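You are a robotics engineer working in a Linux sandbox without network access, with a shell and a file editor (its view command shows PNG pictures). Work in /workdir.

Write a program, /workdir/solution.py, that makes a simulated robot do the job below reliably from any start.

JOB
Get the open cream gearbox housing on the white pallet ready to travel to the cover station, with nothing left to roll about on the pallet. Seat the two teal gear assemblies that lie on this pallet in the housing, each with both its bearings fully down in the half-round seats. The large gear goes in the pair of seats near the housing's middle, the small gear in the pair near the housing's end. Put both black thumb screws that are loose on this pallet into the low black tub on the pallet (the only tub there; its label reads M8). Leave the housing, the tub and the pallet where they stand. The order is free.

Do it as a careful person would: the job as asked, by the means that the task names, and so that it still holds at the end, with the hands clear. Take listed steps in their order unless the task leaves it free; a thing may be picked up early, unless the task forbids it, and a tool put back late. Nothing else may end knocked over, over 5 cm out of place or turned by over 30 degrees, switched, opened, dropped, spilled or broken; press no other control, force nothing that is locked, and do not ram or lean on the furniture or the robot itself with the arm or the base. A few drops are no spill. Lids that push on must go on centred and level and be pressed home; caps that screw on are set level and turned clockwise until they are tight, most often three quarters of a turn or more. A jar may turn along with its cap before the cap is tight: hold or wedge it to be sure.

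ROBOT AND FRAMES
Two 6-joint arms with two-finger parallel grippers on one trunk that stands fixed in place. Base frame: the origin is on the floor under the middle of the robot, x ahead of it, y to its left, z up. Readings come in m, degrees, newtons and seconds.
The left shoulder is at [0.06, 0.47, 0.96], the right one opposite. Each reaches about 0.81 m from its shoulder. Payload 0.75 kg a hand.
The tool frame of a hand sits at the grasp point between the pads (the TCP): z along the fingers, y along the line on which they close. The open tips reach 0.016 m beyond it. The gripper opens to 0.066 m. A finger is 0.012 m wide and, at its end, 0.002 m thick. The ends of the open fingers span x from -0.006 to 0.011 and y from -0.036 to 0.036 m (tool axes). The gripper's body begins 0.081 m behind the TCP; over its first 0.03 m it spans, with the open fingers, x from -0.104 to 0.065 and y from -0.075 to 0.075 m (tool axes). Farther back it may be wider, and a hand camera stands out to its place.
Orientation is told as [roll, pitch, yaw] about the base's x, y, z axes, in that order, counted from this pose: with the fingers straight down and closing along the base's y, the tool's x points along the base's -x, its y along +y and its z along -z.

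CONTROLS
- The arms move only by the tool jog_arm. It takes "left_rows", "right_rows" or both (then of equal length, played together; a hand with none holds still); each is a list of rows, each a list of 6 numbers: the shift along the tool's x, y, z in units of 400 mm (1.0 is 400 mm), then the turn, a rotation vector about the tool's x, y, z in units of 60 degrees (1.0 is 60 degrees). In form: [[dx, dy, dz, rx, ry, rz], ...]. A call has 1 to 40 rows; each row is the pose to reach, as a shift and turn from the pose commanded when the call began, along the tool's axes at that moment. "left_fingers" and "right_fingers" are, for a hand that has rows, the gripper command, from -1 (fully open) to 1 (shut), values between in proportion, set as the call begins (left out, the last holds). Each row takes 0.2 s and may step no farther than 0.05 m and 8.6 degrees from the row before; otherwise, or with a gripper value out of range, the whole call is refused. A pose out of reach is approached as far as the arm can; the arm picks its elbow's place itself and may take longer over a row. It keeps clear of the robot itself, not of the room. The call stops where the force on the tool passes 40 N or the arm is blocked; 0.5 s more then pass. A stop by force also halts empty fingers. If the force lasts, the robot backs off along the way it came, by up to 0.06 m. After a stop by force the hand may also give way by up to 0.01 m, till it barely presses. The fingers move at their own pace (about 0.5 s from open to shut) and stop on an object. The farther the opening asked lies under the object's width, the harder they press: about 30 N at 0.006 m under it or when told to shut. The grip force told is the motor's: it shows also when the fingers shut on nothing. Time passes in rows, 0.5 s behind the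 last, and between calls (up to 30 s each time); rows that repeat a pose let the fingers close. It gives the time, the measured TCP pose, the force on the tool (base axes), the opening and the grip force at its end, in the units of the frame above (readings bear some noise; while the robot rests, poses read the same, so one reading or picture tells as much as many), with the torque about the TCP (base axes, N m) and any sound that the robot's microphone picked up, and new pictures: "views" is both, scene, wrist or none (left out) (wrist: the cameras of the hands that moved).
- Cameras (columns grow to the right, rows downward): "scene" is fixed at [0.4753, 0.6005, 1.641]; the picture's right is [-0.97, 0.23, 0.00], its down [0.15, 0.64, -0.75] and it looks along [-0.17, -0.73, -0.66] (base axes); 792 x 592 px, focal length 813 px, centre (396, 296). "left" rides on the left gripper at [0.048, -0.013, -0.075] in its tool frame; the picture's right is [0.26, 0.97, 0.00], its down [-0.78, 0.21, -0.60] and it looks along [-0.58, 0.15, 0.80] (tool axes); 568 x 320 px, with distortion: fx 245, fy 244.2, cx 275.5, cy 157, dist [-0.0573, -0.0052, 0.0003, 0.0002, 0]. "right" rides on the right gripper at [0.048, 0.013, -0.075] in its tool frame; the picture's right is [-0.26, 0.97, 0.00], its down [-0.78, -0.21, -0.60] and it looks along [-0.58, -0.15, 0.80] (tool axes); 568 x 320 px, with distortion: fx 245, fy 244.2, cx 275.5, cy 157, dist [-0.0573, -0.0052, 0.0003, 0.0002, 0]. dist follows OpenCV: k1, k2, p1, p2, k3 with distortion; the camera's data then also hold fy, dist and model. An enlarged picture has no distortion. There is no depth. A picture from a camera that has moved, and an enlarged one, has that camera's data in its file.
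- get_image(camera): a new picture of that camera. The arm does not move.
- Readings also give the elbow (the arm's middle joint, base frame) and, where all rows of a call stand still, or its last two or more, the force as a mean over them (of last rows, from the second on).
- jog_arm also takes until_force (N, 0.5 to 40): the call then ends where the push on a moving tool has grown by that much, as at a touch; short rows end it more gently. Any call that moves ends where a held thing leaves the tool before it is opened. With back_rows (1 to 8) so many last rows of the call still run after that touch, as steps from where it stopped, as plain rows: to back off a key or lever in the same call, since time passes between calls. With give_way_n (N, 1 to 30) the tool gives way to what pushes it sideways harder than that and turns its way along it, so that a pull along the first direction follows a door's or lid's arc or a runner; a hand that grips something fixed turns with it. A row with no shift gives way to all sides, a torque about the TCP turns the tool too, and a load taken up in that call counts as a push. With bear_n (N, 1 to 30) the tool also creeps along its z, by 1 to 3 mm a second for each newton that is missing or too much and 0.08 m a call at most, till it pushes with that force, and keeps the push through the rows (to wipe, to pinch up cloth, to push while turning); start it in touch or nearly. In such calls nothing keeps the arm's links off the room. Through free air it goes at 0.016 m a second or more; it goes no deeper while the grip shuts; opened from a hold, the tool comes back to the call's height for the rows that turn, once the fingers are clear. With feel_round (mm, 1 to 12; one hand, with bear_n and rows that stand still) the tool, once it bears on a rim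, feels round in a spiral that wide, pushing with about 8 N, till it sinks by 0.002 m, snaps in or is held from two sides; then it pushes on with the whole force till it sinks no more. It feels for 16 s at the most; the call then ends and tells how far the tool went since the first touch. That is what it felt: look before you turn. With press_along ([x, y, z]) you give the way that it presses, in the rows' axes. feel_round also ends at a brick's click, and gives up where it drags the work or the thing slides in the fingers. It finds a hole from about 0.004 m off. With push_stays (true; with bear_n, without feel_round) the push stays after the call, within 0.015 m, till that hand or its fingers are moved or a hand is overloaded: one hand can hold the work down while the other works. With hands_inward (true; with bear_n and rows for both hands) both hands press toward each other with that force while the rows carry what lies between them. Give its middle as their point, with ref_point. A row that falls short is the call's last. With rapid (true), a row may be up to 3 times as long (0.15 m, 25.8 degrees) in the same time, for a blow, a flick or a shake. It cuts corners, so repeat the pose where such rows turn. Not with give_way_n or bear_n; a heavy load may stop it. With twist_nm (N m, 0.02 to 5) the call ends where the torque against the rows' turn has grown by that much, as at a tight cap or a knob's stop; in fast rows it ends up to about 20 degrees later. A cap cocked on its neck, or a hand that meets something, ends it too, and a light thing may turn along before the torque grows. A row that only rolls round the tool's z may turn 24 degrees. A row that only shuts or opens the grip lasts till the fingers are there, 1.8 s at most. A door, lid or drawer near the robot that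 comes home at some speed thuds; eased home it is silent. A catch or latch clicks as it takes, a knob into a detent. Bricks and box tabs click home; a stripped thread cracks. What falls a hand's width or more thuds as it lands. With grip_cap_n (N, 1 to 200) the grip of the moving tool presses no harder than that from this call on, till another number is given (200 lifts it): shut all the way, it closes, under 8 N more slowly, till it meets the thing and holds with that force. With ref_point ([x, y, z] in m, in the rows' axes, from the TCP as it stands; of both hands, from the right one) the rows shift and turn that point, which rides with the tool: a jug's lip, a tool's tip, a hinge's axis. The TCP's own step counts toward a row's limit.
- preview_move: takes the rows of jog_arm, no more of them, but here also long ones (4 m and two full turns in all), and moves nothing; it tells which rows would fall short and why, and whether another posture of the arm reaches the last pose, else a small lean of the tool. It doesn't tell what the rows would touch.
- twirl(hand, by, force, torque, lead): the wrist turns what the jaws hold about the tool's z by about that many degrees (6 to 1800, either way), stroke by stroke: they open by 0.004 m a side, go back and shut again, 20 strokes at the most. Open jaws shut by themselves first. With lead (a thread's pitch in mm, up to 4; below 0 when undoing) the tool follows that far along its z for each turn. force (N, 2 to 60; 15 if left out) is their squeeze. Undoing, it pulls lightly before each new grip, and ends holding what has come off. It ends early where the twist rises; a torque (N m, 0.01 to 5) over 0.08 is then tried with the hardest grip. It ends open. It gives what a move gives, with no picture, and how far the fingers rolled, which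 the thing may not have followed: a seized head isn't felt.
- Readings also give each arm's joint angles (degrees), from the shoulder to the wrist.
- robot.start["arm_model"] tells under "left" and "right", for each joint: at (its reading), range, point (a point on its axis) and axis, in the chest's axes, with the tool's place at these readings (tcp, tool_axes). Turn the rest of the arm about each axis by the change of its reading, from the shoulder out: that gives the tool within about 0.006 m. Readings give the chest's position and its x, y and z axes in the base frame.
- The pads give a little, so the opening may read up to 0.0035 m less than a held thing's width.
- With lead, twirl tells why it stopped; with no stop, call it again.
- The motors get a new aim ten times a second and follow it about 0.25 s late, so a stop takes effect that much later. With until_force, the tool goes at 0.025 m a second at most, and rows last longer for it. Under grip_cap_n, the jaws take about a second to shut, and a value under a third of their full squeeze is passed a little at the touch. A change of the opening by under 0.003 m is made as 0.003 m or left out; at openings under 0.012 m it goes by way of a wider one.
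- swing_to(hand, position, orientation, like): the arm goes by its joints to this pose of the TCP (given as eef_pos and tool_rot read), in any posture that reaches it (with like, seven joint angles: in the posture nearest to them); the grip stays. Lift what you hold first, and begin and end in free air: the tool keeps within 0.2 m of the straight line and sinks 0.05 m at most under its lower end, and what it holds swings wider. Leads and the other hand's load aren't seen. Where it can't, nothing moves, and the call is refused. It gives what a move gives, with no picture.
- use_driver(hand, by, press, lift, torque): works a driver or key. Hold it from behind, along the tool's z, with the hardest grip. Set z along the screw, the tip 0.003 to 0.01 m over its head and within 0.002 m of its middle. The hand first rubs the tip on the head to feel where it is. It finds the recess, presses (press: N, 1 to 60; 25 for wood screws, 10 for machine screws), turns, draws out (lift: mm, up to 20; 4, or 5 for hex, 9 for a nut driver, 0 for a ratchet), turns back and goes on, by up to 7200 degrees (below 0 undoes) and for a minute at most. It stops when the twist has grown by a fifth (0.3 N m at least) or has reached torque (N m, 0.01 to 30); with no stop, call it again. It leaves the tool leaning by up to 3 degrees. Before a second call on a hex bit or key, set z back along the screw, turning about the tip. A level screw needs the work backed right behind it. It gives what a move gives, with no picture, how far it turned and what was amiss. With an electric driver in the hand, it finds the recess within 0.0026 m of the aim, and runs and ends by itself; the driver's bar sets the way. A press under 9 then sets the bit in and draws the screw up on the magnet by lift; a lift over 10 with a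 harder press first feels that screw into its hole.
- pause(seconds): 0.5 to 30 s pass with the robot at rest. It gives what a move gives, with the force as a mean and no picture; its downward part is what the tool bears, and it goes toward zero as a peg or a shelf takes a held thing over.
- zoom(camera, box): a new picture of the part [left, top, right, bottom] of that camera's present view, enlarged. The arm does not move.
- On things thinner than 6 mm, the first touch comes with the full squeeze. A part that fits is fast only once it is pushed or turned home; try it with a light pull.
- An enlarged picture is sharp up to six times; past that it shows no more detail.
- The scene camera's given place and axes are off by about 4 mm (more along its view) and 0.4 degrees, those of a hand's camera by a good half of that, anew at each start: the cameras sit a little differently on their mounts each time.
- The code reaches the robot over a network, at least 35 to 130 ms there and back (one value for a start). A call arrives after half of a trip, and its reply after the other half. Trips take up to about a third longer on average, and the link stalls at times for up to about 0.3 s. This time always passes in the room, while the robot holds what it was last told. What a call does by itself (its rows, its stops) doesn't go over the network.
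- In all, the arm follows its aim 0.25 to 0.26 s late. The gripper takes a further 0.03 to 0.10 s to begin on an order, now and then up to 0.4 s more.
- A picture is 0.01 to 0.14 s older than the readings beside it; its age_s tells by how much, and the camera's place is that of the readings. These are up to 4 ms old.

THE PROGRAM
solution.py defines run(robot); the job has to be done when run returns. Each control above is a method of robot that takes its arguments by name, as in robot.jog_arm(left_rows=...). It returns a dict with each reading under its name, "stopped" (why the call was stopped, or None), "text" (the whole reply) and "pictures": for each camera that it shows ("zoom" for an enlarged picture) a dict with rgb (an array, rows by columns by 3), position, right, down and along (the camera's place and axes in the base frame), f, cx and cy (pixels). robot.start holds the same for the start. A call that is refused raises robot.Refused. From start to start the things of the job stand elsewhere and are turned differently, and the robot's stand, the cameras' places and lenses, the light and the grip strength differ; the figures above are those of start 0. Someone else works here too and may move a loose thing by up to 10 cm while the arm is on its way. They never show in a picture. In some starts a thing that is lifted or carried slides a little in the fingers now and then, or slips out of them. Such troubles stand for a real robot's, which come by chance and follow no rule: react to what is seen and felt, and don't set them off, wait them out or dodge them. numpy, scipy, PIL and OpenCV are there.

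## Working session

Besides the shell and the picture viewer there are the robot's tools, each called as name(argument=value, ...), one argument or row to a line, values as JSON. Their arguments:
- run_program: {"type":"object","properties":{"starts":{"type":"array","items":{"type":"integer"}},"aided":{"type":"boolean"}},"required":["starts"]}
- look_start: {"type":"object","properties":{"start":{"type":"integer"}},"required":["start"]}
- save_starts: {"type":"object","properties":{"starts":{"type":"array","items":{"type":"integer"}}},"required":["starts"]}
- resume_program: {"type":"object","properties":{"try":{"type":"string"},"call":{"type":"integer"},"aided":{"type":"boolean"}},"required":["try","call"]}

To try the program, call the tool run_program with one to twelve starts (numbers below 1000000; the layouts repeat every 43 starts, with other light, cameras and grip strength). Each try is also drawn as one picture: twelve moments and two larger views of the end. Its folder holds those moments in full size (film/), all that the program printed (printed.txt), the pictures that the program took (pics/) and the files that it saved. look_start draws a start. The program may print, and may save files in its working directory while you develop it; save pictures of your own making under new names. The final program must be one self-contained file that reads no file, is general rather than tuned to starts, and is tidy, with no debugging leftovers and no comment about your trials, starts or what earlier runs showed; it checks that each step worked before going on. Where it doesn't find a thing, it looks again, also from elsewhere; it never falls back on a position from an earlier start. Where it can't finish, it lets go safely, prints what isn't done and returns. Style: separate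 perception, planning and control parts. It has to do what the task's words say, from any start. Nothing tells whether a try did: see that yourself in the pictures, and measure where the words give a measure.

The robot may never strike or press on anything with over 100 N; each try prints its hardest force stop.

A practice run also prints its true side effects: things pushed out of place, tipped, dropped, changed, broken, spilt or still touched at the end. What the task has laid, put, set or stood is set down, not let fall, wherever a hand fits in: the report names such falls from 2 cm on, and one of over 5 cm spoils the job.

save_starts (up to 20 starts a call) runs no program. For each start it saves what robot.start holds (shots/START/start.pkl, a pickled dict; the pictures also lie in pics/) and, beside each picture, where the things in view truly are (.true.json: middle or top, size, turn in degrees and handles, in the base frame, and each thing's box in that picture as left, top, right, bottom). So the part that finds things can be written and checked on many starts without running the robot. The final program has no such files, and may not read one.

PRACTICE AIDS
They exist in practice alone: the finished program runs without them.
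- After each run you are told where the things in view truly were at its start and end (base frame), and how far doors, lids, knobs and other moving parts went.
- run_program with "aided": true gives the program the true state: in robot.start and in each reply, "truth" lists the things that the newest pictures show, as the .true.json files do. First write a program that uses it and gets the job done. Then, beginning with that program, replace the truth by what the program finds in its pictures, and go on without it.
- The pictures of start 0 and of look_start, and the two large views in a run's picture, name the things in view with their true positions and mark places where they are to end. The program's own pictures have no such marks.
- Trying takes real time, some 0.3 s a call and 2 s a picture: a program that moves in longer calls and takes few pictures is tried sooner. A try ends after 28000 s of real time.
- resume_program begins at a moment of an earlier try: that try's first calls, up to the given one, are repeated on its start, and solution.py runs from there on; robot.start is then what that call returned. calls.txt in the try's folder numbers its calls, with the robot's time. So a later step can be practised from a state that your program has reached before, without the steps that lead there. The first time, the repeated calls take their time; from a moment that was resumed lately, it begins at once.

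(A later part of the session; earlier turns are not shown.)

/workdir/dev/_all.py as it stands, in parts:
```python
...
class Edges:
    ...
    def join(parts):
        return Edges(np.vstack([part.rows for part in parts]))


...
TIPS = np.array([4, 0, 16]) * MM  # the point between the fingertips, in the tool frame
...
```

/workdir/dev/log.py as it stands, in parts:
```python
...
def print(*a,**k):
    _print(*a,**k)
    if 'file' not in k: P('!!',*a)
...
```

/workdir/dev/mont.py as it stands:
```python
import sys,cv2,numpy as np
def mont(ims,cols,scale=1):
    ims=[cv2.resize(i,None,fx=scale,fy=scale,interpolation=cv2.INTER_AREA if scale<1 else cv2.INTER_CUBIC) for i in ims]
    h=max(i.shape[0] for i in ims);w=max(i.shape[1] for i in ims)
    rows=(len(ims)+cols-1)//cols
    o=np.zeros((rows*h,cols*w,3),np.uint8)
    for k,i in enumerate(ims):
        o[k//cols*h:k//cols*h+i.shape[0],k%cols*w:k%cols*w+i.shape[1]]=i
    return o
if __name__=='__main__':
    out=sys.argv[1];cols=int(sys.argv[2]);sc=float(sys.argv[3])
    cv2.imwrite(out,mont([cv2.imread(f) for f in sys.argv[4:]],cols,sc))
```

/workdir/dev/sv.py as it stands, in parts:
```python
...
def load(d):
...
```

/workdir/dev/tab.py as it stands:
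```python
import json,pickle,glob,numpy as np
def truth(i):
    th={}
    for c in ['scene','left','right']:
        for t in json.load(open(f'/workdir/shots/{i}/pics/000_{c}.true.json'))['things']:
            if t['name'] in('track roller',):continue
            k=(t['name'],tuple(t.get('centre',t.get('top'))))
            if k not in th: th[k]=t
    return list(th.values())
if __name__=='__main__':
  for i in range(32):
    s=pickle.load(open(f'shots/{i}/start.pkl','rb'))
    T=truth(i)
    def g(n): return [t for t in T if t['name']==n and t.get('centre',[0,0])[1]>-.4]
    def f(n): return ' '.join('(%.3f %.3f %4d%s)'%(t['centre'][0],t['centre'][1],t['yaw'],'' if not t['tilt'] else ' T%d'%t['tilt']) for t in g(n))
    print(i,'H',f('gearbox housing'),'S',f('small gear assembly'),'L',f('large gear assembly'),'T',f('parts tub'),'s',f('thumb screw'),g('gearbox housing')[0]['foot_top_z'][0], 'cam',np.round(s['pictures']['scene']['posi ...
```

```bash
cd /workdir/runs/030_start303 && cat stop.txt; ls film; grep -n "" calls.txt | sed -n 195,225p | cut -c1-400; python ../../dev/mont.py /tmp/m1.png 2 0.9 v46.jpg v47.jpg v48.jpg v49.jpg
```

```text
time_s: 494.8
left_eef_pos: [0.5125, 0.1586, 1.0754]
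left_tool_rot: [1.9, -28.7, -92.1]
left_ft_force: [-1.4, 0.3, -0.3]
left_torque: [0.0, 0.12, -0.04]
left_finger_gap: 0.0
left_gripper_force: 25.4
left_joint angles: [25.6, 30.9, 0.0, 46.8, 25.2, 88.2, -63.6]
left_elbow: [0.2451, 0.3808, 1.187]
right_eef_pos: [0.2256, -0.5884, 1.1308]
right_tool_rot: [1.4, -2.0, -35.1]
right_ft_force: [0.9, -0.6, 0.0]
right_torque: [0.12, 0.11, -0.04]
right_finger_gap: 0.0282
right_gripper_force: 0.1
right_joint angles: [-37.0, -28.9, 0.0, 103.6, 1.5, 103.3, -1.6]
right_elbow: [-0.0141, -0.4139, 1.251]
left joints allow a turn about the tool's z of: [110.0, -230.0]
chest position: [-0.0001, 0.0, 0.9601]
chest axes: [[1.0, 0.0, 0.0], [0.0, 1.0, 0.0], [0.0, 0.0, 1.0]]
heard: thud, thud
stopped in row 8 (left hand): the held thing left the tool; the commanded pose is now the measured one

00_0s.png
01_15s.png
02_82s.png
03_126s.png
04_168s.png
05_227s.png
06_291s.png
07_405s.png
08_484s.png
09_612s.png
10_815s.png
11_895s.png
195:195 507.0 s swing_to
196:196 507.1 s get_image
197:197 507.3 s zoom
198:198 527.5 s jog_arm
199:199 529.7 s jog_arm
200:200 529.9 s zoom
201:201 545.9 s jog_arm
202:202 548.3 s jog_arm
203:203 549.2 s swing_to
204:204 554.7 s jog_arm
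205:205 557.1 s jog_arm
206:206 557.3 s zoom
207:207 580.8 s jog_arm
208:208 582.1 s jog_arm
209:209 582.2 s zoom
210:210 600.9 s jog_arm
211:211 603.9 s jog_arm
212:212 604.8 s swing_to
213:213 610.2 s jog_arm
214:214 612.5 s jog_arm
215:215 612.6 s zoom
216:216 625.9 s jog_arm
217:217 626.1 s zoom
218:218 636.9 s jog_arm
219:219 640.1 s jog_arm
220:220 641.0 s swing_to
221:221 646.6 s jog_arm
222:222 649.3 s jog_arm
223:223 649.4 s zoom
224:224 665.5 s jog_arm
225:225 670.5 s jog_arm
```

View /tmp/m1.png

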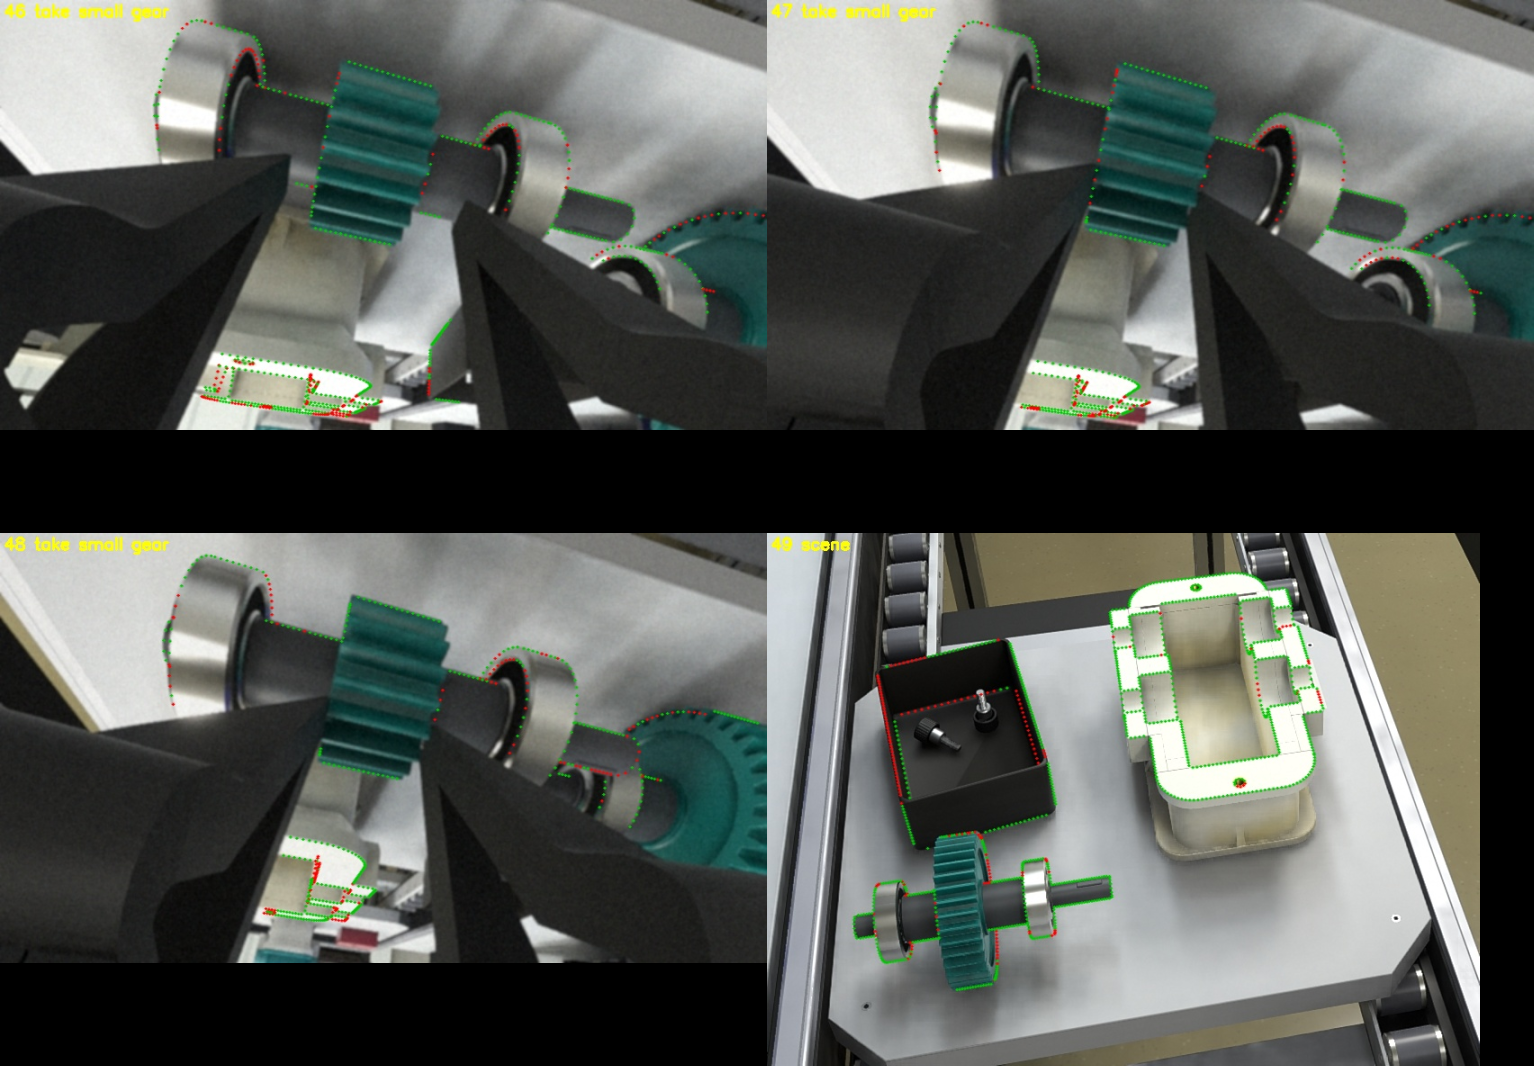

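```bash
cd /workdir/dev && cat > sl.py <<'EOF'
from v4 import *
import glob,re
for d in sorted(glob.glob('/workdir/runs/02[3-9]_*')+glob.glob('/workdir/runs/03*')):
    if '026_' in d: continue
    try: REC,_=pickle.load(open(d+'/rec.pkl','rb'))
    except Exception as e: continue
    L=open(d+'/log.txt').read().split('\n'); T={int(l.split()[1]):l.split()[2] for l in L if l.startswith('look')}
    prev=None; out=[]
    for r in REC:
        if r['load'] and 'gear' in r['load'][0]:
            p=(r['load'][1][:3,3]-TIPS)*1000; rad=np.hypot(p[0],p[2])
            if prev is None or prev[0]!=r['load'][0] or r['n']!=prev[1]+1: out.append([r['load'][0][:5]])
            out[-1].append('%.1f'%rad); prev=(r['load'][0],r['n'])
    print(d[14:],' | '.join(' '.join(o) for o in out),'SLIP'*any('slipped' in l for l in L))
EOF
python sl.py; grep -l "slipped" ../runs/*/printed.txt | head -30; grep -h "slipped" ../runs/*/printed.txt | sort | uniq -c
```

```text
023_start10 large 23.8 23.6 25.7 29.7 29.6 29.3 | small 16.0 16.1 15.9 15.6 16.2 16.2 
023_start14 small 17.1 16.6 17.4 17.2 16.6 16.7 | large 24.8 24.7 26.3 26.4 27.2 27.2 
023_start17 small 14.9 14.7 14.6 15.9 15.5 14.5 | large 24.6 24.9 25.8 25.0 25.8 25.6 
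023_start30 small 16.5 16.7 16.6 16.7 16.7 17.0 | large 25.1 25.1 29.3 28.6 30.1 29.9 
023_start6 small 17.6 17.7 17.9 17.8 17.7 17.4 | large 22.1 22.2 22.4 21.6 23.6 21.5 22.7 22.7 20.6 23.6 22.0 
023_start9 small 17.0 16.9 17.2 17.0 17.0 16.5 | large 22.0 21.7 21.6 21.2 21.4 22.1 
024_start11 large 25.4 26.0 28.4 28.2 29.0 29.3 | small 16.9 17.2 17.0 17.2 16.5 17.0 17.6 18.0 18.2 18.4 18.3 
024_start16 small 16.5 16.5 16.7 16.5 16.7 16.7 | large 24.5 24.4 24.7 24.3 24.6 24.7 
024_start18 small 15.7 16.0 15.8 15.1 15.8 15.2 15.8 15.3 15.7 15.9 | large 23.6 24.9 25.6 25.5 25.3 24.9 
024_start19 small 15.5 15.6 15.7 14.9 15.9 14.9 | large 23.5 23.3 21.3 23.2 24.4 24.6 
024_start26 small 16.4 16.5 16.1 16.3 15.5 16.1 15.7 15.5 15.6 15.6 | large 25.3 25.5 25.2 24.9 26.1 25.9 
024_start27 small 16.9 16.9 17.1 17.2 16.9 16.7 | large 22.0 24.0 22.9 22.1 22.5 22.9 
024_start5 small 18.3 18.2 17.9 18.8 19.6 19.8 | large 23.8 24.1 24.1 23.5 27.3 27.8 
024_start8 small 16.9 17.1 17.0 17.2 17.6 17.5 | large 21.9 22.4 22.5 22.1 21.9 22.2 22.8 
025_start20 small 15.7 16.3 16.5 16.3 15.6 15.6 | large 24.9 24.6 25.2 24.6 24.8 25.0 
025_start21 small 16.3 16.4 18.8 18.6 18.5 18.7 | large 23.2 22.7 24.5 24.4 24.7 25.7 
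025_start22 small 17.7 17.7 19.4 19.9 19.2 19.1 19.3 19.1 | large 26.2 25.6 24.6 23.6 24.0 27.0 
025_start23 small 15.9 16.0 16.3 16.1 15.8 15.6 | large 24.6 24.7 24.1 24.1 24.6 24.5 
025_start24 small 13.9 14.1 14.2 14.1 13.6 13.5 | large 23.6 22.7 23.5 23.0 22.9 23.8 
025_start25 small 17.4 17.6 18.2 18.3 18.2 18.2 | large 23.1 22.8 29.0 30.0 30.0 30.3 
025_start28 small 17.0 17.0 18.1 17.8 16.5 16.7 | large 24.3 23.9 24.3 24.2 23.9 24.8 
025_start29 small 16.8 16.7 16.6 16.3 16.1 16.1 | large 21.8 25.1 21.9 22.5 22.5 22.2 22.3 22.3 
025_start31 small 17.4 17.2 18.1 17.5 17.1 17.3 | large 22.4 22.3 27.5 27.3 28.8 28.5 
027_start45 small 17.5 17.1 17.2 17.0 17.4 17.4 | large 32.9 31.8 32.0 33.0 | large 24.8 24.8 25.0 24.8 24.8 25.0 
027_start46 small 15.7 15.8 15.4 15.5 15.9 15.8 16.8 16.8 16.7 16.7 16.9 17.6 18.0 18.2 18.3 18.8 19.0 19.0 19.2 | large 24.9 25.1 26.0 25.9 26.4 25.6 
027_start55 small 16.8 17.0 16.9 16.9 16.3 17.0 | large 22.8 22.9 22.9 23.3 23.1 23.6 
027_start58 small 17.6 17.4 17.1 17.1 17.5 17.6 | large 24.4 24.5 24.2 23.9 24.9 24.2 | large 23.5 23.8 23.5 23.8 23.7 23.7 
027_start64 small 16.4 16.1 18.1 17.6 17.3 17.2 | large 25.2 25.4 25.0 25.3 25.5 25.7 
027_start67 small 16.0 16.0 16.9 16.8 16.3 16.8 | large 24.4 24.9 24.8 28.9 30.5 30.2 32.3 32.2 30.6 33.7 
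027_start71 small 15.3 16.0 16.2 15.3 14.8 14.8 | large 25.5 25.8 25.6 25.3 25.1 25.2 24.5 24.9 24.8 25.4 24.8 | large 23.1 21.7 22.4 21.8 21.9 22.8 
027_start72 small 17.2 17.0 19.4 19.2 19.1 19.2 | large 23.3 23.6 23.3 23.0 23.3 23.2 23.4 
028_start43 small 18.0 17.6 18.1 17.9 17.4 18.1 | large 30.1 30.6 29.8 29.3 30.4 30.4 
028_start44 small 17.2 17.2 17.3 17.2 17.7 17.0 | large 24.1 24.3 24.2 23.8 24.1 24.8 
028_start47 small 16.3 16.2 16.3 16.9 16.3 17.2 | large 24.3 24.8 24.4 24.1 24.5 25.5 
028_start50 small 17.4 17.0 17.2 17.2 16.9 17.6 | large 23.9 24.1 24.0 24.0 24.5 25.0 
028_start56 small 16.1 16.0 16.2 16.6 16.7 16.6 | large 24.5 24.4 26.1 26.0 27.1 27.0 
028_start58 small 16.4 16.8 16.8 16.1 17.0 16.7 | large 24.6 24.6 24.9 24.7 25.4 25.2 
028_start88 small 15.8 15.4 15.8 15.8 15.7 17.2 | large 32.9 33.0 33.1 33.1 | large 25.2 25.2 22.5 24.6 25.3 25.5 
028_start89 small 17.4 17.3 17.4 18.0 17.6 18.0 | large 21.9 25.3 26.1 25.1 25.0 25.1 
029_start131 small 13.9 14.9 14.8 15.0 15.4 15.5 | large 36.4 36.3 39.4 36.4 36.5 33.5 36.4 42.3 46.0 45.9 42.3 41.5 43.7 44.4 40.9 40.9 40.9 47.9 46.2 46.5 51.2 54.5 54.7 | large 24.2 24.5 26.3 25.6 26.6 26.5 SLIP
029_start132 small 15.7 15.5 15.7 16.0 15.8 15.9 | large 29.4 29.3 29.4 29.2 30.3 30.4 
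029_start174 small 16.1 15.8 16.7 16.1 16.4 16.1 | large 34.8 35.2 36.1 34.9 34.7 35.1 
029_start54 large 23.4 23.6 27.6 27.7 27.7 27.7 | small 16.3 16.7 16.5 17.4 16.7 16.5 
029_start96 large 24.0 23.5 23.9 23.9 23.8 24.0 | small 17.0 17.2 17.6 17.7 18.2 16.9 17.2 17.4 17.2 17.9 17.8 
029_start97 large 25.5 25.8 26.1 26.3 26.1 26.2 | small 15.8 16.1 19.3 21.0 21.0 20.9 
030_start131 small 16.1 16.6 18.4 19.0 18.1 18.5 | large 33.1 34.3 35.6 35.0 35.1 35.5 
030_start217 small 15.5 15.8 16.0 16.4 15.5 14.9 14.8 15.0 15.0 15.1 15.5 | small 16.7 16.9 17.8 18.0 18.1 18.1 | large 38.2 38.7 39.0 38.8 38.8 39.2 
030_start260 small 15.6 16.4 17.6 17.6 17.6 18.4 | large 35.6 36.0 37.4 36.5 38.3 35.9 35.8 35.6 35.8 35.8 35.9 36.1 
030_start303 small 14.8 15.1 15.2 15.2 15.1 | small 17.8 17.9 | large 38.0 39.2 39.3 39.2 38.1 38.1 SLIP
../runs/022_start2/printed.txt
../runs/026_start48/printed.txt
../runs/026_start51/printed.txt
../runs/026_start53/printed.txt
../runs/026_start59/printed.txt
../runs/026_start63/printed.txt
../runs/026_start70/printed.txt
../runs/029_start131/printed.txt
../runs/030_start303/printed.txt
      4 Setback: the large gear has slipped out of the fingers.
      4 Setback: the small gear has slipped out of the fingers.
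      1 Setback: the thumb screw has slipped out of the fingers.
```

```bash
cd /workdir && cat src/e_control.py; sed -n 330,392p src/b_shapes.py
```

```text
# ======================================================================================
# Control
# ======================================================================================

class Setback(Exception):
    """A step did not work out. The job takes stock and goes on from there."""


class Friction:
    """How far beyond its goal each joint must be aimed, turning back or forth; refined while moving."""
    USUAL = np.array([[-0.15, -0.7, -0.6, -0.2, -0.4, -0.2], [0.15, 0.8, 0.4, 0.2, 0.15, 0.2]]) * DEG
    STRETCHED = np.array([[0, -7.0, 0, 0, 0, 0], [0, -1.5, 0, 0, 0, 0]]) * DEG  # more for each metre of the upper arm's span
    LOADED = np.array([[0, -3.3, -1.1, 0, -0.5, 0], [0, -1.7, -0.7, 0, -0.5, 0]]) * DEG  # and for each kilogram in the hand
    LEEWAY = np.array([0.7, 1.6, 1.6, 1.2, 1.2, 1.2]) * DEG
    EASING = np.array([0, 3, 0.3, 0, 0, 0]) * DEG  # how fast a heavy joint at rest is eased off the brink of slipping

    def __init__(self, arm):
        self.arm, self.learnt, self.mass = arm, np.zeros((2, 6)), 0.0
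        self.lead, self.run, self.eased = np.zeros((3, 6))  # run: how far each joint has last been asked to turn one way

    def usual(self, pose):
        upper, _, hinge, _ = self.arm.links(pose)
        return self.USUAL + self.STRETCHED * dot(np.cross(upper, -Z), hinge) + self.LOADED * self.mass

    def relax(self, pose):
        """The lead at which the joints push on nothing, where a stop leaves them."""
        back, forth = self.usual(pose) + self.learnt - self.LOADED * self.mass
        self.lead, self.run = 0.3 * back + 0.7 * forth, np.zeros(6)
        return self.lead

    def advance(self, pose, turns):
        """The lead to give the joints after they are asked to turn by this much more.

        While only one of shoulder and elbow turns, the other leans the same way, so that their friction reads as little force.
        """
        back, forth = self.usual(pose) + self.learnt
        other = turns[[0, 2, 1, 3, 4, 5]]
        resting = (self.EASING > 0) & (np.abs(turns) < 0.015 * DEG + 0.03 * np.abs(other))
        leaning = np.where(resting, np.clip(other / (0.1 * DEG), -0.4, 0.4), np.sign(turns))
        missing = (back + forth) / 2 + leaning * (forth - back) / 2 - self.lead
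        most = np.where(resting, self.EASING, np.where(missing * turns > 0, 10, 0.3) * np.abs(turns))
        change = np.clip(missing, -most, most)
        self.lead, self.eased = self.lead + change, (self.eased + change) * resting
        self.run = np.where(resting, self.run, self.run * (self.run * turns > 0) + turns)
        return self.lead

    def learn(self, pose, lag):
        """Take note of how far the joints came to rest behind their aim; returns what is believable of it."""
        usual, way, asked = self.usual(pose), np.sign(self.run), np.abs(self.run)
        moved = asked - (lag - self.lead) * way
        dragged, stuck = (moved > 0.25 * DEG) & (asked > 0.4 * DEG), (moved < 0.35 * asked) & (asked > 0.08 * DEG)
        lag = np.clip(lag, usual[0] - self.LEEWAY, usual[1] + self.LEEWAY)
        same_way = np.array([way < 0, way > 0])
        surprise = np.sum((lag - self.eased - usual - self.learnt) * same_way, axis=0)
        self.learnt += surprise * np.where(same_way, 0.7, 0.3) * dragged + surprise * same_way * (stuck & (surprise * way > 0))
        self.lead, self.run = lag + 0.1 * DEG * way * stuck, np.zeros(6)
        return lag


class Hand:
    """Moves one arm by its readings, and keeps what its fingers hold."""
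    PICTURE_BOX = [50, 0, 510, 259]
    ROWS = 24
    LIGHT_JOINTS = np.array([1, 0, 0, 1, 1, 1])  # the less weight a joint bears, the better it follows small moves
    ALL_BUT_SHOULDER = np.array([1, 0, 1, 1, 1, 1])

    def __init__(self, robot, name):
        self.robot, self.name = robot, name
        self.arm = Arm(name, robot.start["arm_model"][name], np.array(robot.start["chest position"]))
        self.friction = Friction(self.arm)
        self._read(robot.start)
        upright = pose_of(self.reported[:3, 3], DOWN)
        self.aim = upright if norm(difference(upright, self.reported)) < 1.5 * DEG else self.reported
        self.mount = inverse(self.reported) @ camera_pose(robot.start["pictures"][name])
        self.mount_shifts = []
        self.load = None  # the held body, its pose being in the tool frame
        self.lens = None  # the camera, its pose being in the tool frame
        self.last_view = self.view()

    def _read(self, reply):
        axes = Rotation.from_euler("xyz", reply[self.name + "_tool_rot"], degrees=True).as_matrix() @ DOWN
        self.reported = pose_of(reply[self.name + "_eef_pos"], axes)
        self.gap, self.joints = reply[self.name + "_finger_gap"], list(reply[self.name + "_joint angles"])

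    @property
    def tool(self):
        return self.arm.offset.true(self.reported)

    @property
    def held(self):
        return Body(self.load.shape, self.tool @ self.load.pose)

    @property
    def bulk(self):
        return Bulk(self.gap, self.load)

    @property
    def screens(self):
        return self.bulk.screens(self.tool)

    def view(self):
        """A picture from the hand's camera, placed where the fingertips show that camera to sit."""
        view = View.of(self.robot.zoom(camera=self.name, box=self.PICTURE_BOX)["pictures"]["zoom"])
        self.reported = view.pose @ inverse(self.mount)
        if self.load is None and len(self.mount_shifts) < 7:
            fit = fit_near(view, Body(Fingertips(self.gap), self.reported), [], spread_of(3, 0.25), 14)
            if fit.share > 0.75:
                self.mount_shifts.append(apply(inverse(fit.pose), view.eye) - self.mount[:3, 3])
        self.lens = view.at(shifted(self.mount, np.median(self.mount_shifts or [np.zeros(3)], axis=0)))
        self.last_view = view.mount(self.arm.offset, self.reported, self.lens.pose)
        return view

    def _move(self, control, **order):
        try:
            reply = control(**order)
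        except self.robot.Refused as refusal:
            raise Setback(f"a move was refused ({refusal})") from refusal
        self._read(reply)
        return reply

    def _jog(self, aims, opening):
        """Pass the arm's aim through these poses; False if the arm was stopped."""
        steps = np.reshape([difference(self.aim, aim) for aim in aims], (-1, 2, 3))
        order = {self.name + "_rows": (steps @ self.aim[:3, :3] / [[0.4], [60 * DEG]]).reshape(-1, 6).tolist()}
        if opening is not None:
            order[self.name + "_fingers"] = float(np.clip(1 - 2 * opening / FULL_GAP, -1, 1))
        reply = self._move(self.robot.jog_arm, **order)
        self.aim = aims[-1]
        if reply["stopped"]:
            self.aim = self.arm.after(self.reported, self.friction.relax(self.reported))
        if self.load and self.gap < 2 * MM:
            name, self.load = self.load.shape.name, None
            raise Setback(f"the {name} has slipped out of the fingers")
        return not reply["stopped"]

    def confirm_aim(self):
        """Name the arm's aim outright, in free air: rows only ever shift it, and a stop leaves it uncertain."""
        angles = Rotation.from_matrix(self.aim[:3, :3] @ DOWN).as_euler("xyz", degrees=True)
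        self._move(self.robot.swing_to, hand=self.name, position=self.aim[:3, 3].tolist(), orientation=angles.tolist(), like=self.joints)
        self.friction.lead = self.arm.turns(self.reported, self.aim)

    def set_fingers(self, opening):
        self._jog([self.aim], opening)
        self.friction.lead = self.arm.turns(self.reported, self.aim)

    def _aims_to(self, start, end):
        """Aims a row apart. Lifting a gear, the shoulder is led slowly, or it sticks."""
        step = difference(start, end)
        lift = -self.arm.turns(start, end)[1] * (self.friction.mass > 0)
        count = 1 + int(max(norm(step[:3]) / 0.045, norm(step[3:]) / (7.5 * DEG), lift / DEG))
        return [changed(start, step * (index + 1) / count) for index in range(count)]

    def _follow(self, poses, opening):
        """Pass through poses that lie close together; False if the arm was stopped."""
        previous, aims = self.reported, [self.aim]
        self.friction.mass = self.load.shape.mass if self.load else 0.0
        for pose in self.arm.tack(previous, [self.arm.offset.reported(pose) for pose in poses], self.arm.easy_reach(self.friction.mass)):
            before, lead = self.friction.lead, self.friction.advance(pose, self.arm.turns(previous, pose))
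            if np.abs(lead - before).max() > 0.8 * DEG:
                aims += self._aims_to(aims[-1], self.arm.after(previous, lead))
            aims += self._aims_to(aims[-1], self.arm.after(pose, lead))
            previous = pose
        aims += aims[-1:] * (len(aims) > 4)
        if not all(self._jog(aims[first:first + self.ROWS], opening) for first in range(1, len(aims), self.ROWS)):
            return False
        lag = self.arm.turns(self.reported, self.aim)
        believable = self.friction.learn(self.reported, lag)
        if np.any(believable != lag):
            self.aim = self.arm.after(self.reported, believable)
        return True

    def go(self, corners, step=8 * MM, opening=None):
        """Move along straight lines. Near full stretch friction reads as force, so a stop there is passed over."""
        path = [pose for start, end in zip([self.tool] + corners, corners) for pose in self.arm.glide(start, end, step)]
        for _ in range(12):
            if self._follow(path, opening):
                return
            if self.arm.spare(self.tool) > 45 * MM:
                break
            ahead = min(1 + np.argmin([remoteness(self.tool, pose) for pose in path]), len(path) - 1)
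            path = self.arm.glide(self.tool, path[ahead], step) + path[ahead + 1:]
        raise Setback(f"the {self.name} hand was stopped on its way")

    @property
    def focus(self):
        """The point that matters in the tool frame: the middle of the load, or else between the fingertips."""
        return self.load.position if self.load else TIPS

    def miss(self, goal):
        return apply(goal, self.focus) - apply(self.tool, self.focus)

    def _nearest_move(self, joints, change, tolerance):
        """The turns of these joints that come nearest to a shift and turn of the focus, and their miss in tolerances."""
        tolerance = np.append(np.array(tolerance) * MM, [1.2 * DEG] * 3)
        effect = carry_over(self.tool[:3, :3] @ self.focus) @ self.arm.jacobian(self.reported) * joints / tolerance[:, None]
        turns = np.linalg.lstsq(effect, change / tolerance, rcond=1e-6)[0]
        return turns, np.abs(change / tolerance - effect @ turns).max()

    def _easiest(self, goal, tolerance):
        """The pose within the tolerance of the goal that spares the heavy joints most; None if the hand is there."""
        error = np.append(self.miss(goal), difference(self.tool, goal)[3:])
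        for joints, allowed in ((0, 1), (self.LIGHT_JOINTS, 0.7), (self.ALL_BUT_SHOULDER, 0.7)):
            turns, miss = self._nearest_move(joints, error, tolerance)
            if miss < allowed:
                return self.arm.offset.true(self.arm.after(self.reported, turns)) if turns.any() else None
        return goal

    def settle(self, goal, tolerance, tries=4):
        """Correct until the focus is within the tolerance, in mm for each base axis, of its goal."""
        for _ in range(tries):
            pose = self._easiest(goal, tolerance)
            if pose is None:
                return
            self.go([pose])

    def wriggle(self, goal, tolerance, sway):
        """Go slowly to the goal, swaying along the line between the fingers, so that a load that lands on an edge slides off it."""
        goal = self._easiest(goal, tolerance)
        if goal is not None:
            turns, _ = self._nearest_move(self.LIGHT_JOINTS, np.append(sway * self.tool[:3, 1], np.zeros(3)), (1, 1, 1))
            move = self.arm.jacobian(self.reported) @ turns
            path = zip(self.arm.glide(self.tool, goal, MM), itertools.cycle((0.6, 1, 0, -0.6, -1, 0)))
            self._follow([changed(pose, phase * move) for pose, phase in path] + [goal], None)

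    def rise(self, height):
        self.settle(self.arm.raised(self.tool, height), (5, 5, 4), 3)

    def sink(self):
        """Go straight down until the load rests on something."""
        while clearance(apply(self.tool, self.bulk.points), []) > MM:
            level = self.tool[2, 3]
            self.settle(shifted(self.tool, -8 * MM * Z), (5, 5, 4), 2)
            if self.tool[2, 3] > level - 2 * MM:
                return
                   (-50, -27, 29, 6, 27), (-75, -28, 27, 6.5, 27)]
# Boxes round the rail, the wrist, the camera and the bracket opposite it, mm.
HAND_BOXES = [((-20, -76, -104), (20, 76, -73)), ((-40, -36, -200), (36, 36, -95)),
              ((20, -27, -96), (66, 27, -72)), ((-116, -24, -140), (-60, 24, -94))]


def finger_corners(sections, side):
    """Corners of each section, in order round it, for the jaw at y = 0."""
    return np.array([[(x0, side * y0, z), (x1, side * y0, z), (x1, side * y1, z), (x0, side * y1, z)]
                     for z, x0, x1, y0, y1 in sections]) * MM


class Fingertips:
    """The outlines of both fingertips as their own hand's camera sees them."""
    radius = 0.1

    def __init__(self, gap):
        parts = []
        for side in (-1, 1):
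            tip, back = finger_corners(FINGER_SECTIONS[:2], side) + side * gap / 2 * Y
            parts += [line_edge(tip[2], back[2], -X, -1, step=2 * MM), line_edge(tip[0], back[0], side * Y, -1, step=2 * MM),
                      line_edge(tip[0] + MM * X, tip[1] - MM * X, side * Y - Z, -1, step=0.8 * MM)]
        self._edges = Edges.join(parts)

    def edges(self, eye):
        return self._edges

    def distance(self, points):
        return np.full(points.shape[:-1], 1.0)


FINGER_PARTS = [(side, Convex(finger_corners(part, side).reshape(-1, 3)))
                for side in (-1, 1) for part in (FINGER_SECTIONS[:3], FINGER_SECTIONS[2:])]


def finger_surface(side):
    levels = np.array([16, 12, 8, 4, 0, -5, -10, -16, -24, -30, -36, -43, -50, -58, -66, -75])
    table = np.array(FINGER_SECTIONS)[::-1]
    corners = finger_corners(np.stack([np.interp(levels, table[:, 0], column) for column in table.T], axis=1), side)
    return np.vstack([corners + share * (np.roll(corners, 1, axis=1) - corners) for share in (0, 1 / 3, 2 / 3)]).reshape(-1, 3)


FINGER_SURFACES = {side: finger_surface(side) for side in (-1, 1)}
HAND_SURFACE = np.vstack([box_surface(low, high, 16) for low, high in HAND_BOXES])


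def finger_points(gap):
    return np.vstack([points + side * gap / 2 * Y for side, points in FINGER_SURFACES.items()])


class Bulk:
    """The room that a hand takes up with its fingers at some gap, and with a load posed in the tool frame."""

    def __init__(self, gap, load=None):
        self.parts = [Body(part, pose_of(side * gap / 2 * Y)) for side, part in FINGER_PARTS]
        self.points = np.vstack([finger_points(gap), HAND_SURFACE])
        if load:
            self.parts.append(load)
            self.points = np.vstack([self.points, apply(load.pose, load.shape.surface)])

    def screens(self, tool):
        """The bodies that block the view of the hand's own camera."""
        return [Body(part.shape, tool @ part.pose) for part in self.parts]
```

```bash
cd /workdir/runs/030_start260 && awk '/== take small/{f=1} f' log.txt | cut -c1-220 | head -150
```

```text
== take small gear left t222
  mv 28 miss [-0.3  0.9  3.6] 0.4deg |F|18 sp34 gap 66.0
look 21 t238 housi 0.86/452 [2.  1.  1.5] | tub 1.00/86 [-0.3 -1.  -0.8] | large 0.55/91 [ 0.5  0.1 -0.1] | small 0.75/116 [ 0.5 -0.2 -0.5]  off [-6.5 -3.1 -3.1  2.1 -0.1 -0.1]  0.5s
  mv 10 miss [-1.2  0.3 -5.1] 0.9deg |F|17 sp38 gap 46.0
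look 22 t242 housi 0.79/284 [0.4 0.1 0. ] | tub 0.98/64 [ 0.1  0.2 -0.6] | large 0.73/104 [ 0.4 -0.4  0.5] | small 0.84/278 [ 0.  -0.2  0.1]  off [-6.4 -3.1 -3.5  2.1  0.2 -0.3]  0.6s
  mv  6 miss [ 2.  -0.1 -2.5] 0.3deg |F| 1 sp39 gap 46.0
look 23 t245 -housi 0.53/175 [0.1 0.2 0. ] | tub 0.97/67 [ 0.  -0.   0.1] | large 0.75/65 [ 0.2 -0.3  0.2] | small 0.81/230 [-0.   0.   0.3]  off [-6.5 -3.  -3.4  2.   0.  -0.3]  0.8s
  mv  4 miss [ 0.3 -1.  -2.6] 0.1deg |F| 8 sp44 gap 46.0
  mv  1 miss [0.2 1.  0.3] 0.2deg |F|11 sp45 gap 46.0
  settled [0.  1.  0.4] (2, 2, 2.5)
look 24 t249 housi 0.70/151 [-0.2  0.1 -0.2] | tub 0.92/58 [-0.   0.1 -0.1] | large 0.66/35 [-0.1  0.3 -0.2] | small 0.92/202 [0.2 0.6 0.1]  off [-6.7 -3.4 -3.2  2.  -0.  -0.4]  0.6s
  settled [-0.4 -0.8  0.3] (2.5, 2.5, 3)
look 25 t251 *small 0.93/185 [-0.2 -0.8  0.4] | -housi 0.65/112 [-0.5 -0.   0.3] | -large 0.57/37 [ 0.5  1.6 -0.5]  off [-6.8 -3.4 -3.3  2.  -0.  -0.5]  0.4s
  mv  4 miss [1.3 1.5 1.2] 0.8deg |F|21 sp35 gap 26.8
look 26 t253 *small 0.84/170 [ 0.2 -0.5 -0.6] | housi 0.72/176 [-0.6 -0.   1.2] | -large 0.58/32 [-0.2  2.  -0. ]  off [-6.  -3.2 -4.1  2.1 -0.1 -0.2]  0.4s
== put small gear left t253
  rest 20.8 [-58.3  -0.6   0.  -37.9] [488.1 -97.1 998.3] sp17 [ 32.8 229.5 -27.7  32.8 228.8 -28.3]
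  mv 13 miss [-0.3  0.3 -3.1] 0.5deg |F| 7 sp58 gap 26.8
look 27 t261 *small 0.78/162 [ 0.1  0.5 -2.7] | housi 0.89/170 [ 0.1 -2.4  0. ]  off [-10.2  -3.3  -5.9   1.8  -0.1  -1. ]  0.3s
== set_down small gear left t261
  rest 17.5 [-58.8  -0.8   0.  -37.9] [488.  -97.2 998.3] sp17 [-50.4  51.1  65.3 -50.4  51.2  64.7]
  mv  9 miss [0.5 1.8 1.4] 0.7deg |F|26 sp19 gap 26.8
look 28 t265 *small 0.77/157 [-0.1  0.1 -0. ] | housi 0.83/112 [-0.4 -0.9  0. ]  off [-9.6 -3.2 -6.   1.8 -0.1 -0.8]  0.3s
  rest 15.1 [-59.2  -0.8   0.  -37.8] [488.  -97.2 998.3] sp17 [-12.2  11.4  42.  -12.2  11.6  42.5]
  mv  3 miss [ 1.3  1.7 -7.6] 0.7deg |F|34 sp9 gap 26.8
  mv  1 miss [ 1.6  1.3 -3.1] 0.7deg |F| 7 sp8 gap 26.8
  mv  1 miss [ 1.3  1.4 -1.4] 0.5deg |F| 3 sp8 gap 26.8
  mv  1 miss [ 1.1  0.2 -2.9] 0.2deg |F|21 sp8 gap 26.8
  mv  1 miss [ 0.5  0.7 -1.7] 0.2deg |F| 3 sp8 gap 26.8
  settled [ 0.6  0.4 -3.1] (0.8, 2, 3)
  mv 18 miss [ 1.   0.8 -8.5] 0.8deg |F|14 sp12 gap 26.8
look 29 t275 *small 0.53/109 [ 0.1 -0.4  0.3] | housi 0.84/102 [ 0.1 -1.2  0.3]  off [-9.9 -3.5 -6.3  1.9 -0.1 -0.9]  0.4s
  bearings small [ 0.3 -0.1  2.6  0.3 -0.5  2.7] True
  mv  1 miss [ 2.  -0.7 -1. ] 0.6deg |F|23 sp16 gap 26.8
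  settled [ 2.  -0.7 -1. ] (2, 2, 2.5)
look 30 t278 *small 0.54/112 [-0.3 -0.7 -0.4] | housi 0.85/112 [-0.2 -1.8 -0. ]  off [-10.4  -3.8  -6.2   1.9  -0.1  -1.1]  0.5s
  bearings small [ 1.4 -1.3 -0.6  1.4 -1.  -0.6] True
  mv  2 miss [-0.1  0.4  0.2] 0.3deg |F|11 sp13 gap 38.8
  mv  6 miss [ 1.3  0.6 -3.4] 0.3deg |F|20 sp24 gap 38.8
look 31 t285 housi 0.97/136 [ 0.1  0.2 -0. ] | -tub 0.83/25 [-0.2  0.9 -0.4] | small 0.76/179 [0.2 0.5 0.3]  off [-10.   -4.   -6.4   2.   -0.   -1.1]  0.7s
  mv  7 miss [ 0.4  0.8 -4.4] 0.4deg |F| 7 sp88 gap 66.0
look 32 t290 housi 0.91/192 [ 0.2  0.6 -0.5] | -tub 0.76/32 [-0.4  1.4 -0.7] | small 0.68/157 [ 0.2 -0.  -0. ]  off [-9.6 -3.6 -5.7  1.8  0.1 -1.5]  0.4s
  mv 30 miss [-0.2 -0.4  2.5] 0.4deg |F| 7 sp184 gap 66.0
  confirm [-0.1  0.1  0.2  0.1 -0.1 -0. ] lag [ 0.1 -0.5 -0.4  0.1 -0.3 -0.4] t299.9
find thumb screw  False 0.62/46 0.67/8 0.00/0  0.6s
find thumb screw fallen False 0.84/54 0.73/47 0.68/56  3.1s
scene 33 t300 housi 0.95/430 [ 0.1 -2.9 -0.1] | tub 0.82/166 [ 0.1 -1.4  0.3] | large 0.69/270 [-0.3  4.5 -0.2] | small 0.69/183 [-0.5  0.1  0. ] missing []
  bearings small [ 0.8  0.2 -0.3  0.8 -0.  -0.4] True
== take large gear left t300
  mv 25 miss [-3.   0.   9.4] 0.7deg |F|13 sp136 gap 66.0
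look 34 t312 housi 0.78/210 [-0.2  1.3  1.2] | tub 0.96/102 [ 0.8  1.  -1. ] | large 0.62/127 [0.6 0.5 0.3] | small 0.54/115 [-0.4 -0.2  0.8]  off [-9.4 -9.5 -5.3  1.3  0.5 -2.1]  0.7s
  mv  7 miss [-1.6  0.1  5.2] 0.3deg |F|17 sp72 gap 45.8
look 35 t316 -housi 0.66/82 [-0.   0.2  0.3] | tub 1.00/75 [ 0.  -0.1 -0.1] | -large 0.42/99 [-0.1  0.4  0.1] | -small 0.48/52 [-0.1 -0.5 -1.3]  off [ -9.5 -10.2  -5.8   1.3   0.4  -2. ]  0.5s
find large gear  True 0.55/119 0.37/79 0.30/69 [667.   97.3 966.1] 3.7s
!! Setback: the large gear is not where it was.
  mv  6 miss [-0.3 -0.1  1. ] 0.2deg |F| 8 sp59 gap 45.8
  mv 29 miss [ 1.7 -0.2 -1.7] 0.9deg |F| 5 sp183 gap 45.8
  confirm [-0.7  0.6  0.  -0.  -0.   0.3] lag [ 0.  -0.5 -0.3  0.1  0.1 -0.3] t330.8
find thumb screw  False 0.65/48 0.45/5 0.00/0  0.6s
find thumb screw fallen False 0.78/50 0.71/55 0.69/46  2.9s
scene 36 t331 housi 0.97/435 [-0.  -0.2 -0.1] | tub 0.84/171 [-0.   0.4  0.2] | small 0.67/178 [ 0.2  0.4 -0.1] | large 0.78/306 [-0.2 -0.7 -0.2] missing []
  bearings small [ 0.8  0.5 -0.1  0.8  0.1 -0.3] True
== take large gear left t331
  mv 34 miss [-1.  -0.   0.6] 0.5deg |F| 8 sp82 gap 45.8
look 37 t344 housi 0.90/318 [1.2 0.6 0.4] | tub 0.83/140 [ 0.2 -0.3 -0.2] | small 0.66/141 [-0.3 -0.   0.5] | large 0.68/192 [ 0.5 -0.2  0.8]  off [-9.2 -9.1 -7.1  1.4  0.4 -1.7]  0.6s
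  mv  7 miss [ 0.7  0.6 -2.4] 0.2deg |F| 3 sp77 gap 52.0
look 38 t348 housi 0.94/167 [-0.1  0.7 -0. ] | tub 0.84/87 [ 0.4 -0.   0. ] | small 0.85/99 [-0.6 -0.4  0.1] | large 0.59/190 [ 0.  -0.1 -0.2]  off [-9.3 -9.9 -6.5  1.4  0.4 -1.8]  0.5s
  mv  7 miss [ 0.2  0.4 -0.4] 0.2deg |F| 5 sp58 gap 52.0
look 39 t351 housi 0.86/93 [-0.1  0.4 -0.2] | tub 0.83/91 [ 0.1 -0.1  0. ] | -small 0.62/29 [-0.3  0.2 -1.7] | large 0.68/185 [-0.1 -0.1 -0.1]  off [ -9.6 -10.2  -6.4   1.4   0.4  -1.8]  0.6s
  mv  4 miss [-0.3 -0.2 -5.3] 0.7deg |F|24 sp46 gap 52.0
  mv  1 miss [-0.6 -0.3  0.9] 0.3deg |F|10 sp45 gap 52.0
  settled [-1.6 -0.2  1. ] (2, 2, 2.5)
look 40 t355 tub 0.83/95 [ 0.1 -0.   0. ] | large 0.68/148 [ 0.6  0.1 -0.5]  off [ -9.9 -10.3  -6.1   1.4   0.3  -1.8]  0.3s
  settled [-2.3 -1.5  1.1] (2.5, 2.5, 3)
look 41 t356 *large 0.73/154 [ 0.9 -2.3  0.8] | tub 0.83/89 [-0.   0.2  0.3]  off [ -9.9 -10.5  -6.3   1.3   0.3  -1.8]  0.3s
  mv  4 miss [ 1.2  2.6 -0.9] 0.7deg |F|13 sp35 gap 23.8
look 42 t358 *large 0.74/161 [-0.7  0.1 -0.9] | housi 0.90/74 [-0.3  0.2  0.2] | tub 0.78/102 [0.6 0.2 0.8] | -small 0.17/6 [-0.5  0.4 -0.8]  off [ -9.2 -10.1  -7.6   1.4   0.5  -1.5]  0.5s
== put large gear left t358
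  rest 1.8 [-51.1  -0.5   0.  138.6] [488.1 -36.2 998.1] sp36 [188.6 155.8  -7.3 199.4 114.3  -8.3]
  mv 15 miss [ 0.2 -0.8 -0.2] 0.4deg |F|15 sp33 gap 23.8
look 43 t368 *large 0.66/147 [-0.7 -0.8 -1.2] | housi 0.85/131 [-1.3 -0.8 -1.1] | tub 0.95/81 [-0.1  0.   0.6] | small 0.61/86 [ 0.4  0.1 -0.2]  off [-7.4 -3.7 -7.   2.1  0.1 -0.7]  0.6s
== set_down large gear left t368
  rest 1.8 [-50.6  -1.    0.  138.6] [488.1 -36.2 998.1] sp36 [-10.   37.   69.5 -10.   37.3  69.8]
  mv  7 miss [-0.6 -0.4 -0.7] 0.1deg |F|14 sp29 gap 23.8
look 44 t372 *large 0.69/153 [0.  0.6 0.7] | housi 0.86/106 [-0.4  0.1  0.1] | tub 0.77/44 [-0.5  0.2 -0.6] | small 0.66/111 [ 0.3 -0.4 -0.7]  off [-8.  -3.7 -6.3  2.  -0.1 -0.8]  0.5s
  rest 1.8 [-50.3  -0.9   0.  138.5] [488.  -36.1 998.1] sp35 [-8.   4.1 40.5 -8.   4.  40.1]
  mv  2 miss [ 0.9  1.3 -1.2] 0.1deg |F|32 sp23 gap 23.8
  mv  1 miss [ 1.2 -1.6  4.9] 0.7deg |F| 9 sp22 gap 23.8
  mv  1 miss [-1.6  0.3 -0.6] 0.5deg |F| 7 sp22 gap 23.8
  mv  1 miss [0.3 0.3 1.9] 0.3deg |F|17 sp22 gap 23.8
  mv  1 miss [ 2.5 -0.7  1.7] 0.7deg |F|14 sp21 gap 23.8
  settled [ 2.5 -0.5  3.6] (0.8, 2, 3)
  mv 25 miss [ 1.2 -0.2  7.2] 1.1deg |F|10 sp27 gap 23.8
look 45 t384 *large 0.70/155 [ 1.3 -3.4 -0.2] | housi 0.77/75 [-0.3 -0.5 -0. ] | tub 0.84/41 [-0.5  0.3 -0.1] | small 0.64/123 [-0.1 -2.7 -0.2]  off [-8.3 -3.8 -6.2  2.  -0.1 -0.9]  0.6s
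  bearings large [ 1.  -1.8 17.7  1.  -1.2 16.1] True
  mv  3 miss [-0.1 -3.5 11.7] 2.0deg |F|23 sp31 gap 24.4
  mv  2 miss [-1.1 -0.4 -0.2] 0.1deg |F|14 sp35 gap 23.0
  settled [-0.9 -0.4  0. ] (2, 2, 2.5)
look 46 t387 **large 0.81/194 [-0.7  2.1  1. ] | -housi 0.34/21 [-8.7 15.   7.3] | tub 0.88/38 [-1.   6.2 -8.3] | -small 0.42/45 [-0.4  0.7 -9. ]  off [-8.8 -6.2 -0.9  1.1 -0.8 -1.2]  2.0s
  bearings large [ -2.1 -16.2  19.2  -2.1 -15.9  18.7] False
  mv  3 miss [ 0.5  1.1 -1.2] 0.3deg |F|11 sp28 gap 23.8
look 47 t391 *large 0.73/170 [-0.   0.4 -0.3] | -housi 0.68/57 [  1.8 -15.7   4.1] | tub 0.82/42 [ 2.1 -0.3 -0.7] | -small 0.41/30 [-1.7  1.7  7.9]  off [-8.3 -5.5  0.8  0.1 -0.  -1.4]  0.9s
  rest 3.9 [-46.6  -0.9   0.  138.1] [487.8 -41.  998.1] sp35 [ -3.1 -10.7  39.7  -3.1 -10.3  40.8]
  mv  7 miss [-1.9  0.5 -0.4] 0.7deg |F| 8 sp35 gap 23.8
look 48 t398 *large 0.72/167 [-0.   0.2  0. ] | -housi 0.73/44 [-0.3  0.5  0.3] | tub 0.96/24 [0.4 0.5 0.5] | small 0.68/94 [ -4.4 -19.8   9.8]  off [-6.8  0.9 -5.8  2.  -0.3 -0.3]  0.8s
  mv  9 miss [1.9 0.4 4.1] 0.6deg |F| 7 sp98 gap 23.8
look 49 t407 *large 0.64/171 [ 0.2  0.1 -0.4] | housi 0.93/146 [-0.8  0.1  0.1]  off [-6.8  1.2 -6.1  1.7  0.  -1. ]  0.3s
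  mv  7 miss [0.7 1.4 1.2] 0.2deg |F|11 sp28 gap 23.8
look 50 t410 *large 0.73/188 [ 0.1  1.  -1.3] | housi 0.90/93 [0.5 0.4 0.5] | tub 0.93/53 [ 0.  -0.8  0.1] | small 0.80/44 [ 0.2 -0.  -0.2]  off [-7.4 -1.1 -6.2  1.9  0.  -0.6]  0.6s
  rest 3.8 [-50.3  -2.    0.  139. ] [487.6 -50.9 998.1] sp40 [-8.8 16.8 37.9 -8.8 17.1 39.2]
  mv  3 miss [ 0.1  0.1 -4.9] 0.8deg |F| 4 sp35 gap 23.8
  mv  1 miss [ 0.5 -1.1  4.3] 0.6deg |F|12 sp33 gap 23.8
  mv  1 miss [-0.1  0.7  0.5] 0.3deg |F| 6 sp34 gap 23.8
  settled [-0.2  1.2  0.4] (0.8, 2, 3)
  mv 22 miss [ 0.1 -0.3 -3.2] 0.3deg |F| 8 sp41 gap 23.8
look 51 t420 *large 0.83/188 [-0.2  0.1 -0.2] | -housi 0.65/64 [-1.9  0.6 -0. ] | tub 1.00/39 [-0.1 -0.1 -0. ] | -small 0.63/31 [-0.9  0.8  0.1]  off [-8.6 -2.  -6.2  1.8  0.  -1. ]  0.6s
  bearings large [-1.5  0.4  7.  -1.5 -0.9  5. ] True
  mv  1 miss [ 0.7 -0.1  1.8] 0.3deg |F|10 sp44 gap 23.8
  settled [0.  0.2 1.8] (2, 2, 2.5)
look 52 t422 *large 0.80/179 [-0.1  0.2 -0.7] | housi 0.73/88 [-1.6  0.  -0.4] | tub 1.00/38 [-0.2 -0.3 -0. ] | -small 0.61/28 [-0.6 -0.2 -0. ]  off [-8.6 -1.8 -5.8  1.8  0.  -1.1]  0.8s
  bearings large [ 1.3  0.   1.9  1.4 -0.5 -0.2] True
  mv  2 miss [-0.2  0.4  3.8] 0.1deg |F|14 sp39 gap 35.8
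  mv  6 miss [-0.3 -0.4 -5.2] 0.6deg |F| 4 sp46 gap 35.8
look 53 t428 housi 0.89/238 [-0.3 -0.3  0.2] | tub 0.97/34 [0.3 0.1 0.2] | -small 0.56/50 [-0.6 -0.4  0.1] | large 0.67/211 [ 0.2 -0.3 -1.5]  off [-8.2 -1.4 -6.2  1.9 -0.  -1. ]  0.8s
  mv  8 miss [-1.1 -0.1  2.6] 0.4deg |F|16 sp35 gap 66.0
look 54 t432 housi 0.92/319 [-0.  -0.  -0.1] | -tub 0.76/38 [ 0.  -0.   0.1] | small 0.65/170 [-0.4  0.2 -0.3] | large 0.62/149 [ 0.8  0.4 -0.5]  off [-7.7 -1.  -6.1  2.  -0.2 -0.8]  0.5s
  mv 32 miss [2.6 1.  0.4] 0.6deg |F| 7 sp182 gap 66.0
  confirm [ 0.3  0.4  0.1  0.1 -0.1 -0. ] lag [-0.2 -0.4 -0.3  0.1 -0.4  0. ] t441.6
find thumb screw  False 0.61/45 0.54/30 0.51/19  0.5s
find thumb screw fallen False 0.78/56 0.81/50 0.67/47  3.0s
scene 55 t442 housi 0.95/315 [-0.3 -2.7  0. ] | tub 0.81/164 [ 0.3 -0.4  0.2] | small 0.60/137 [-0.1  0.8 -0.1] | large 0.64/149 [-0.8 -0.2  0.2] missing []
  bearings large [ 1.4 -0.1 -0.5  1.5 -0.4 -0.9] True
  bearings small [ 1.   0.6 -0.2  1.  -0.1 -0.4] True
  bearings large [ 1.4 -0.1 -0.5  1.5 -0.4 -0.9] True
  bearings small [ 1.   0.6 -0.2  1.  -0.1 -0.4] True
!! Both gears are seated, and both screws are in the tub.
end t442 calls 137 cpu 94
```

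```bash
cd /workdir/runs/030_start260 && python ../../dev/mont.py /tmp/m1.png 2 0.9 v35.jpg v41.jpg v44.jpg v45.jpg v46.jpg v52.jpg
```

```text
(no output)
```

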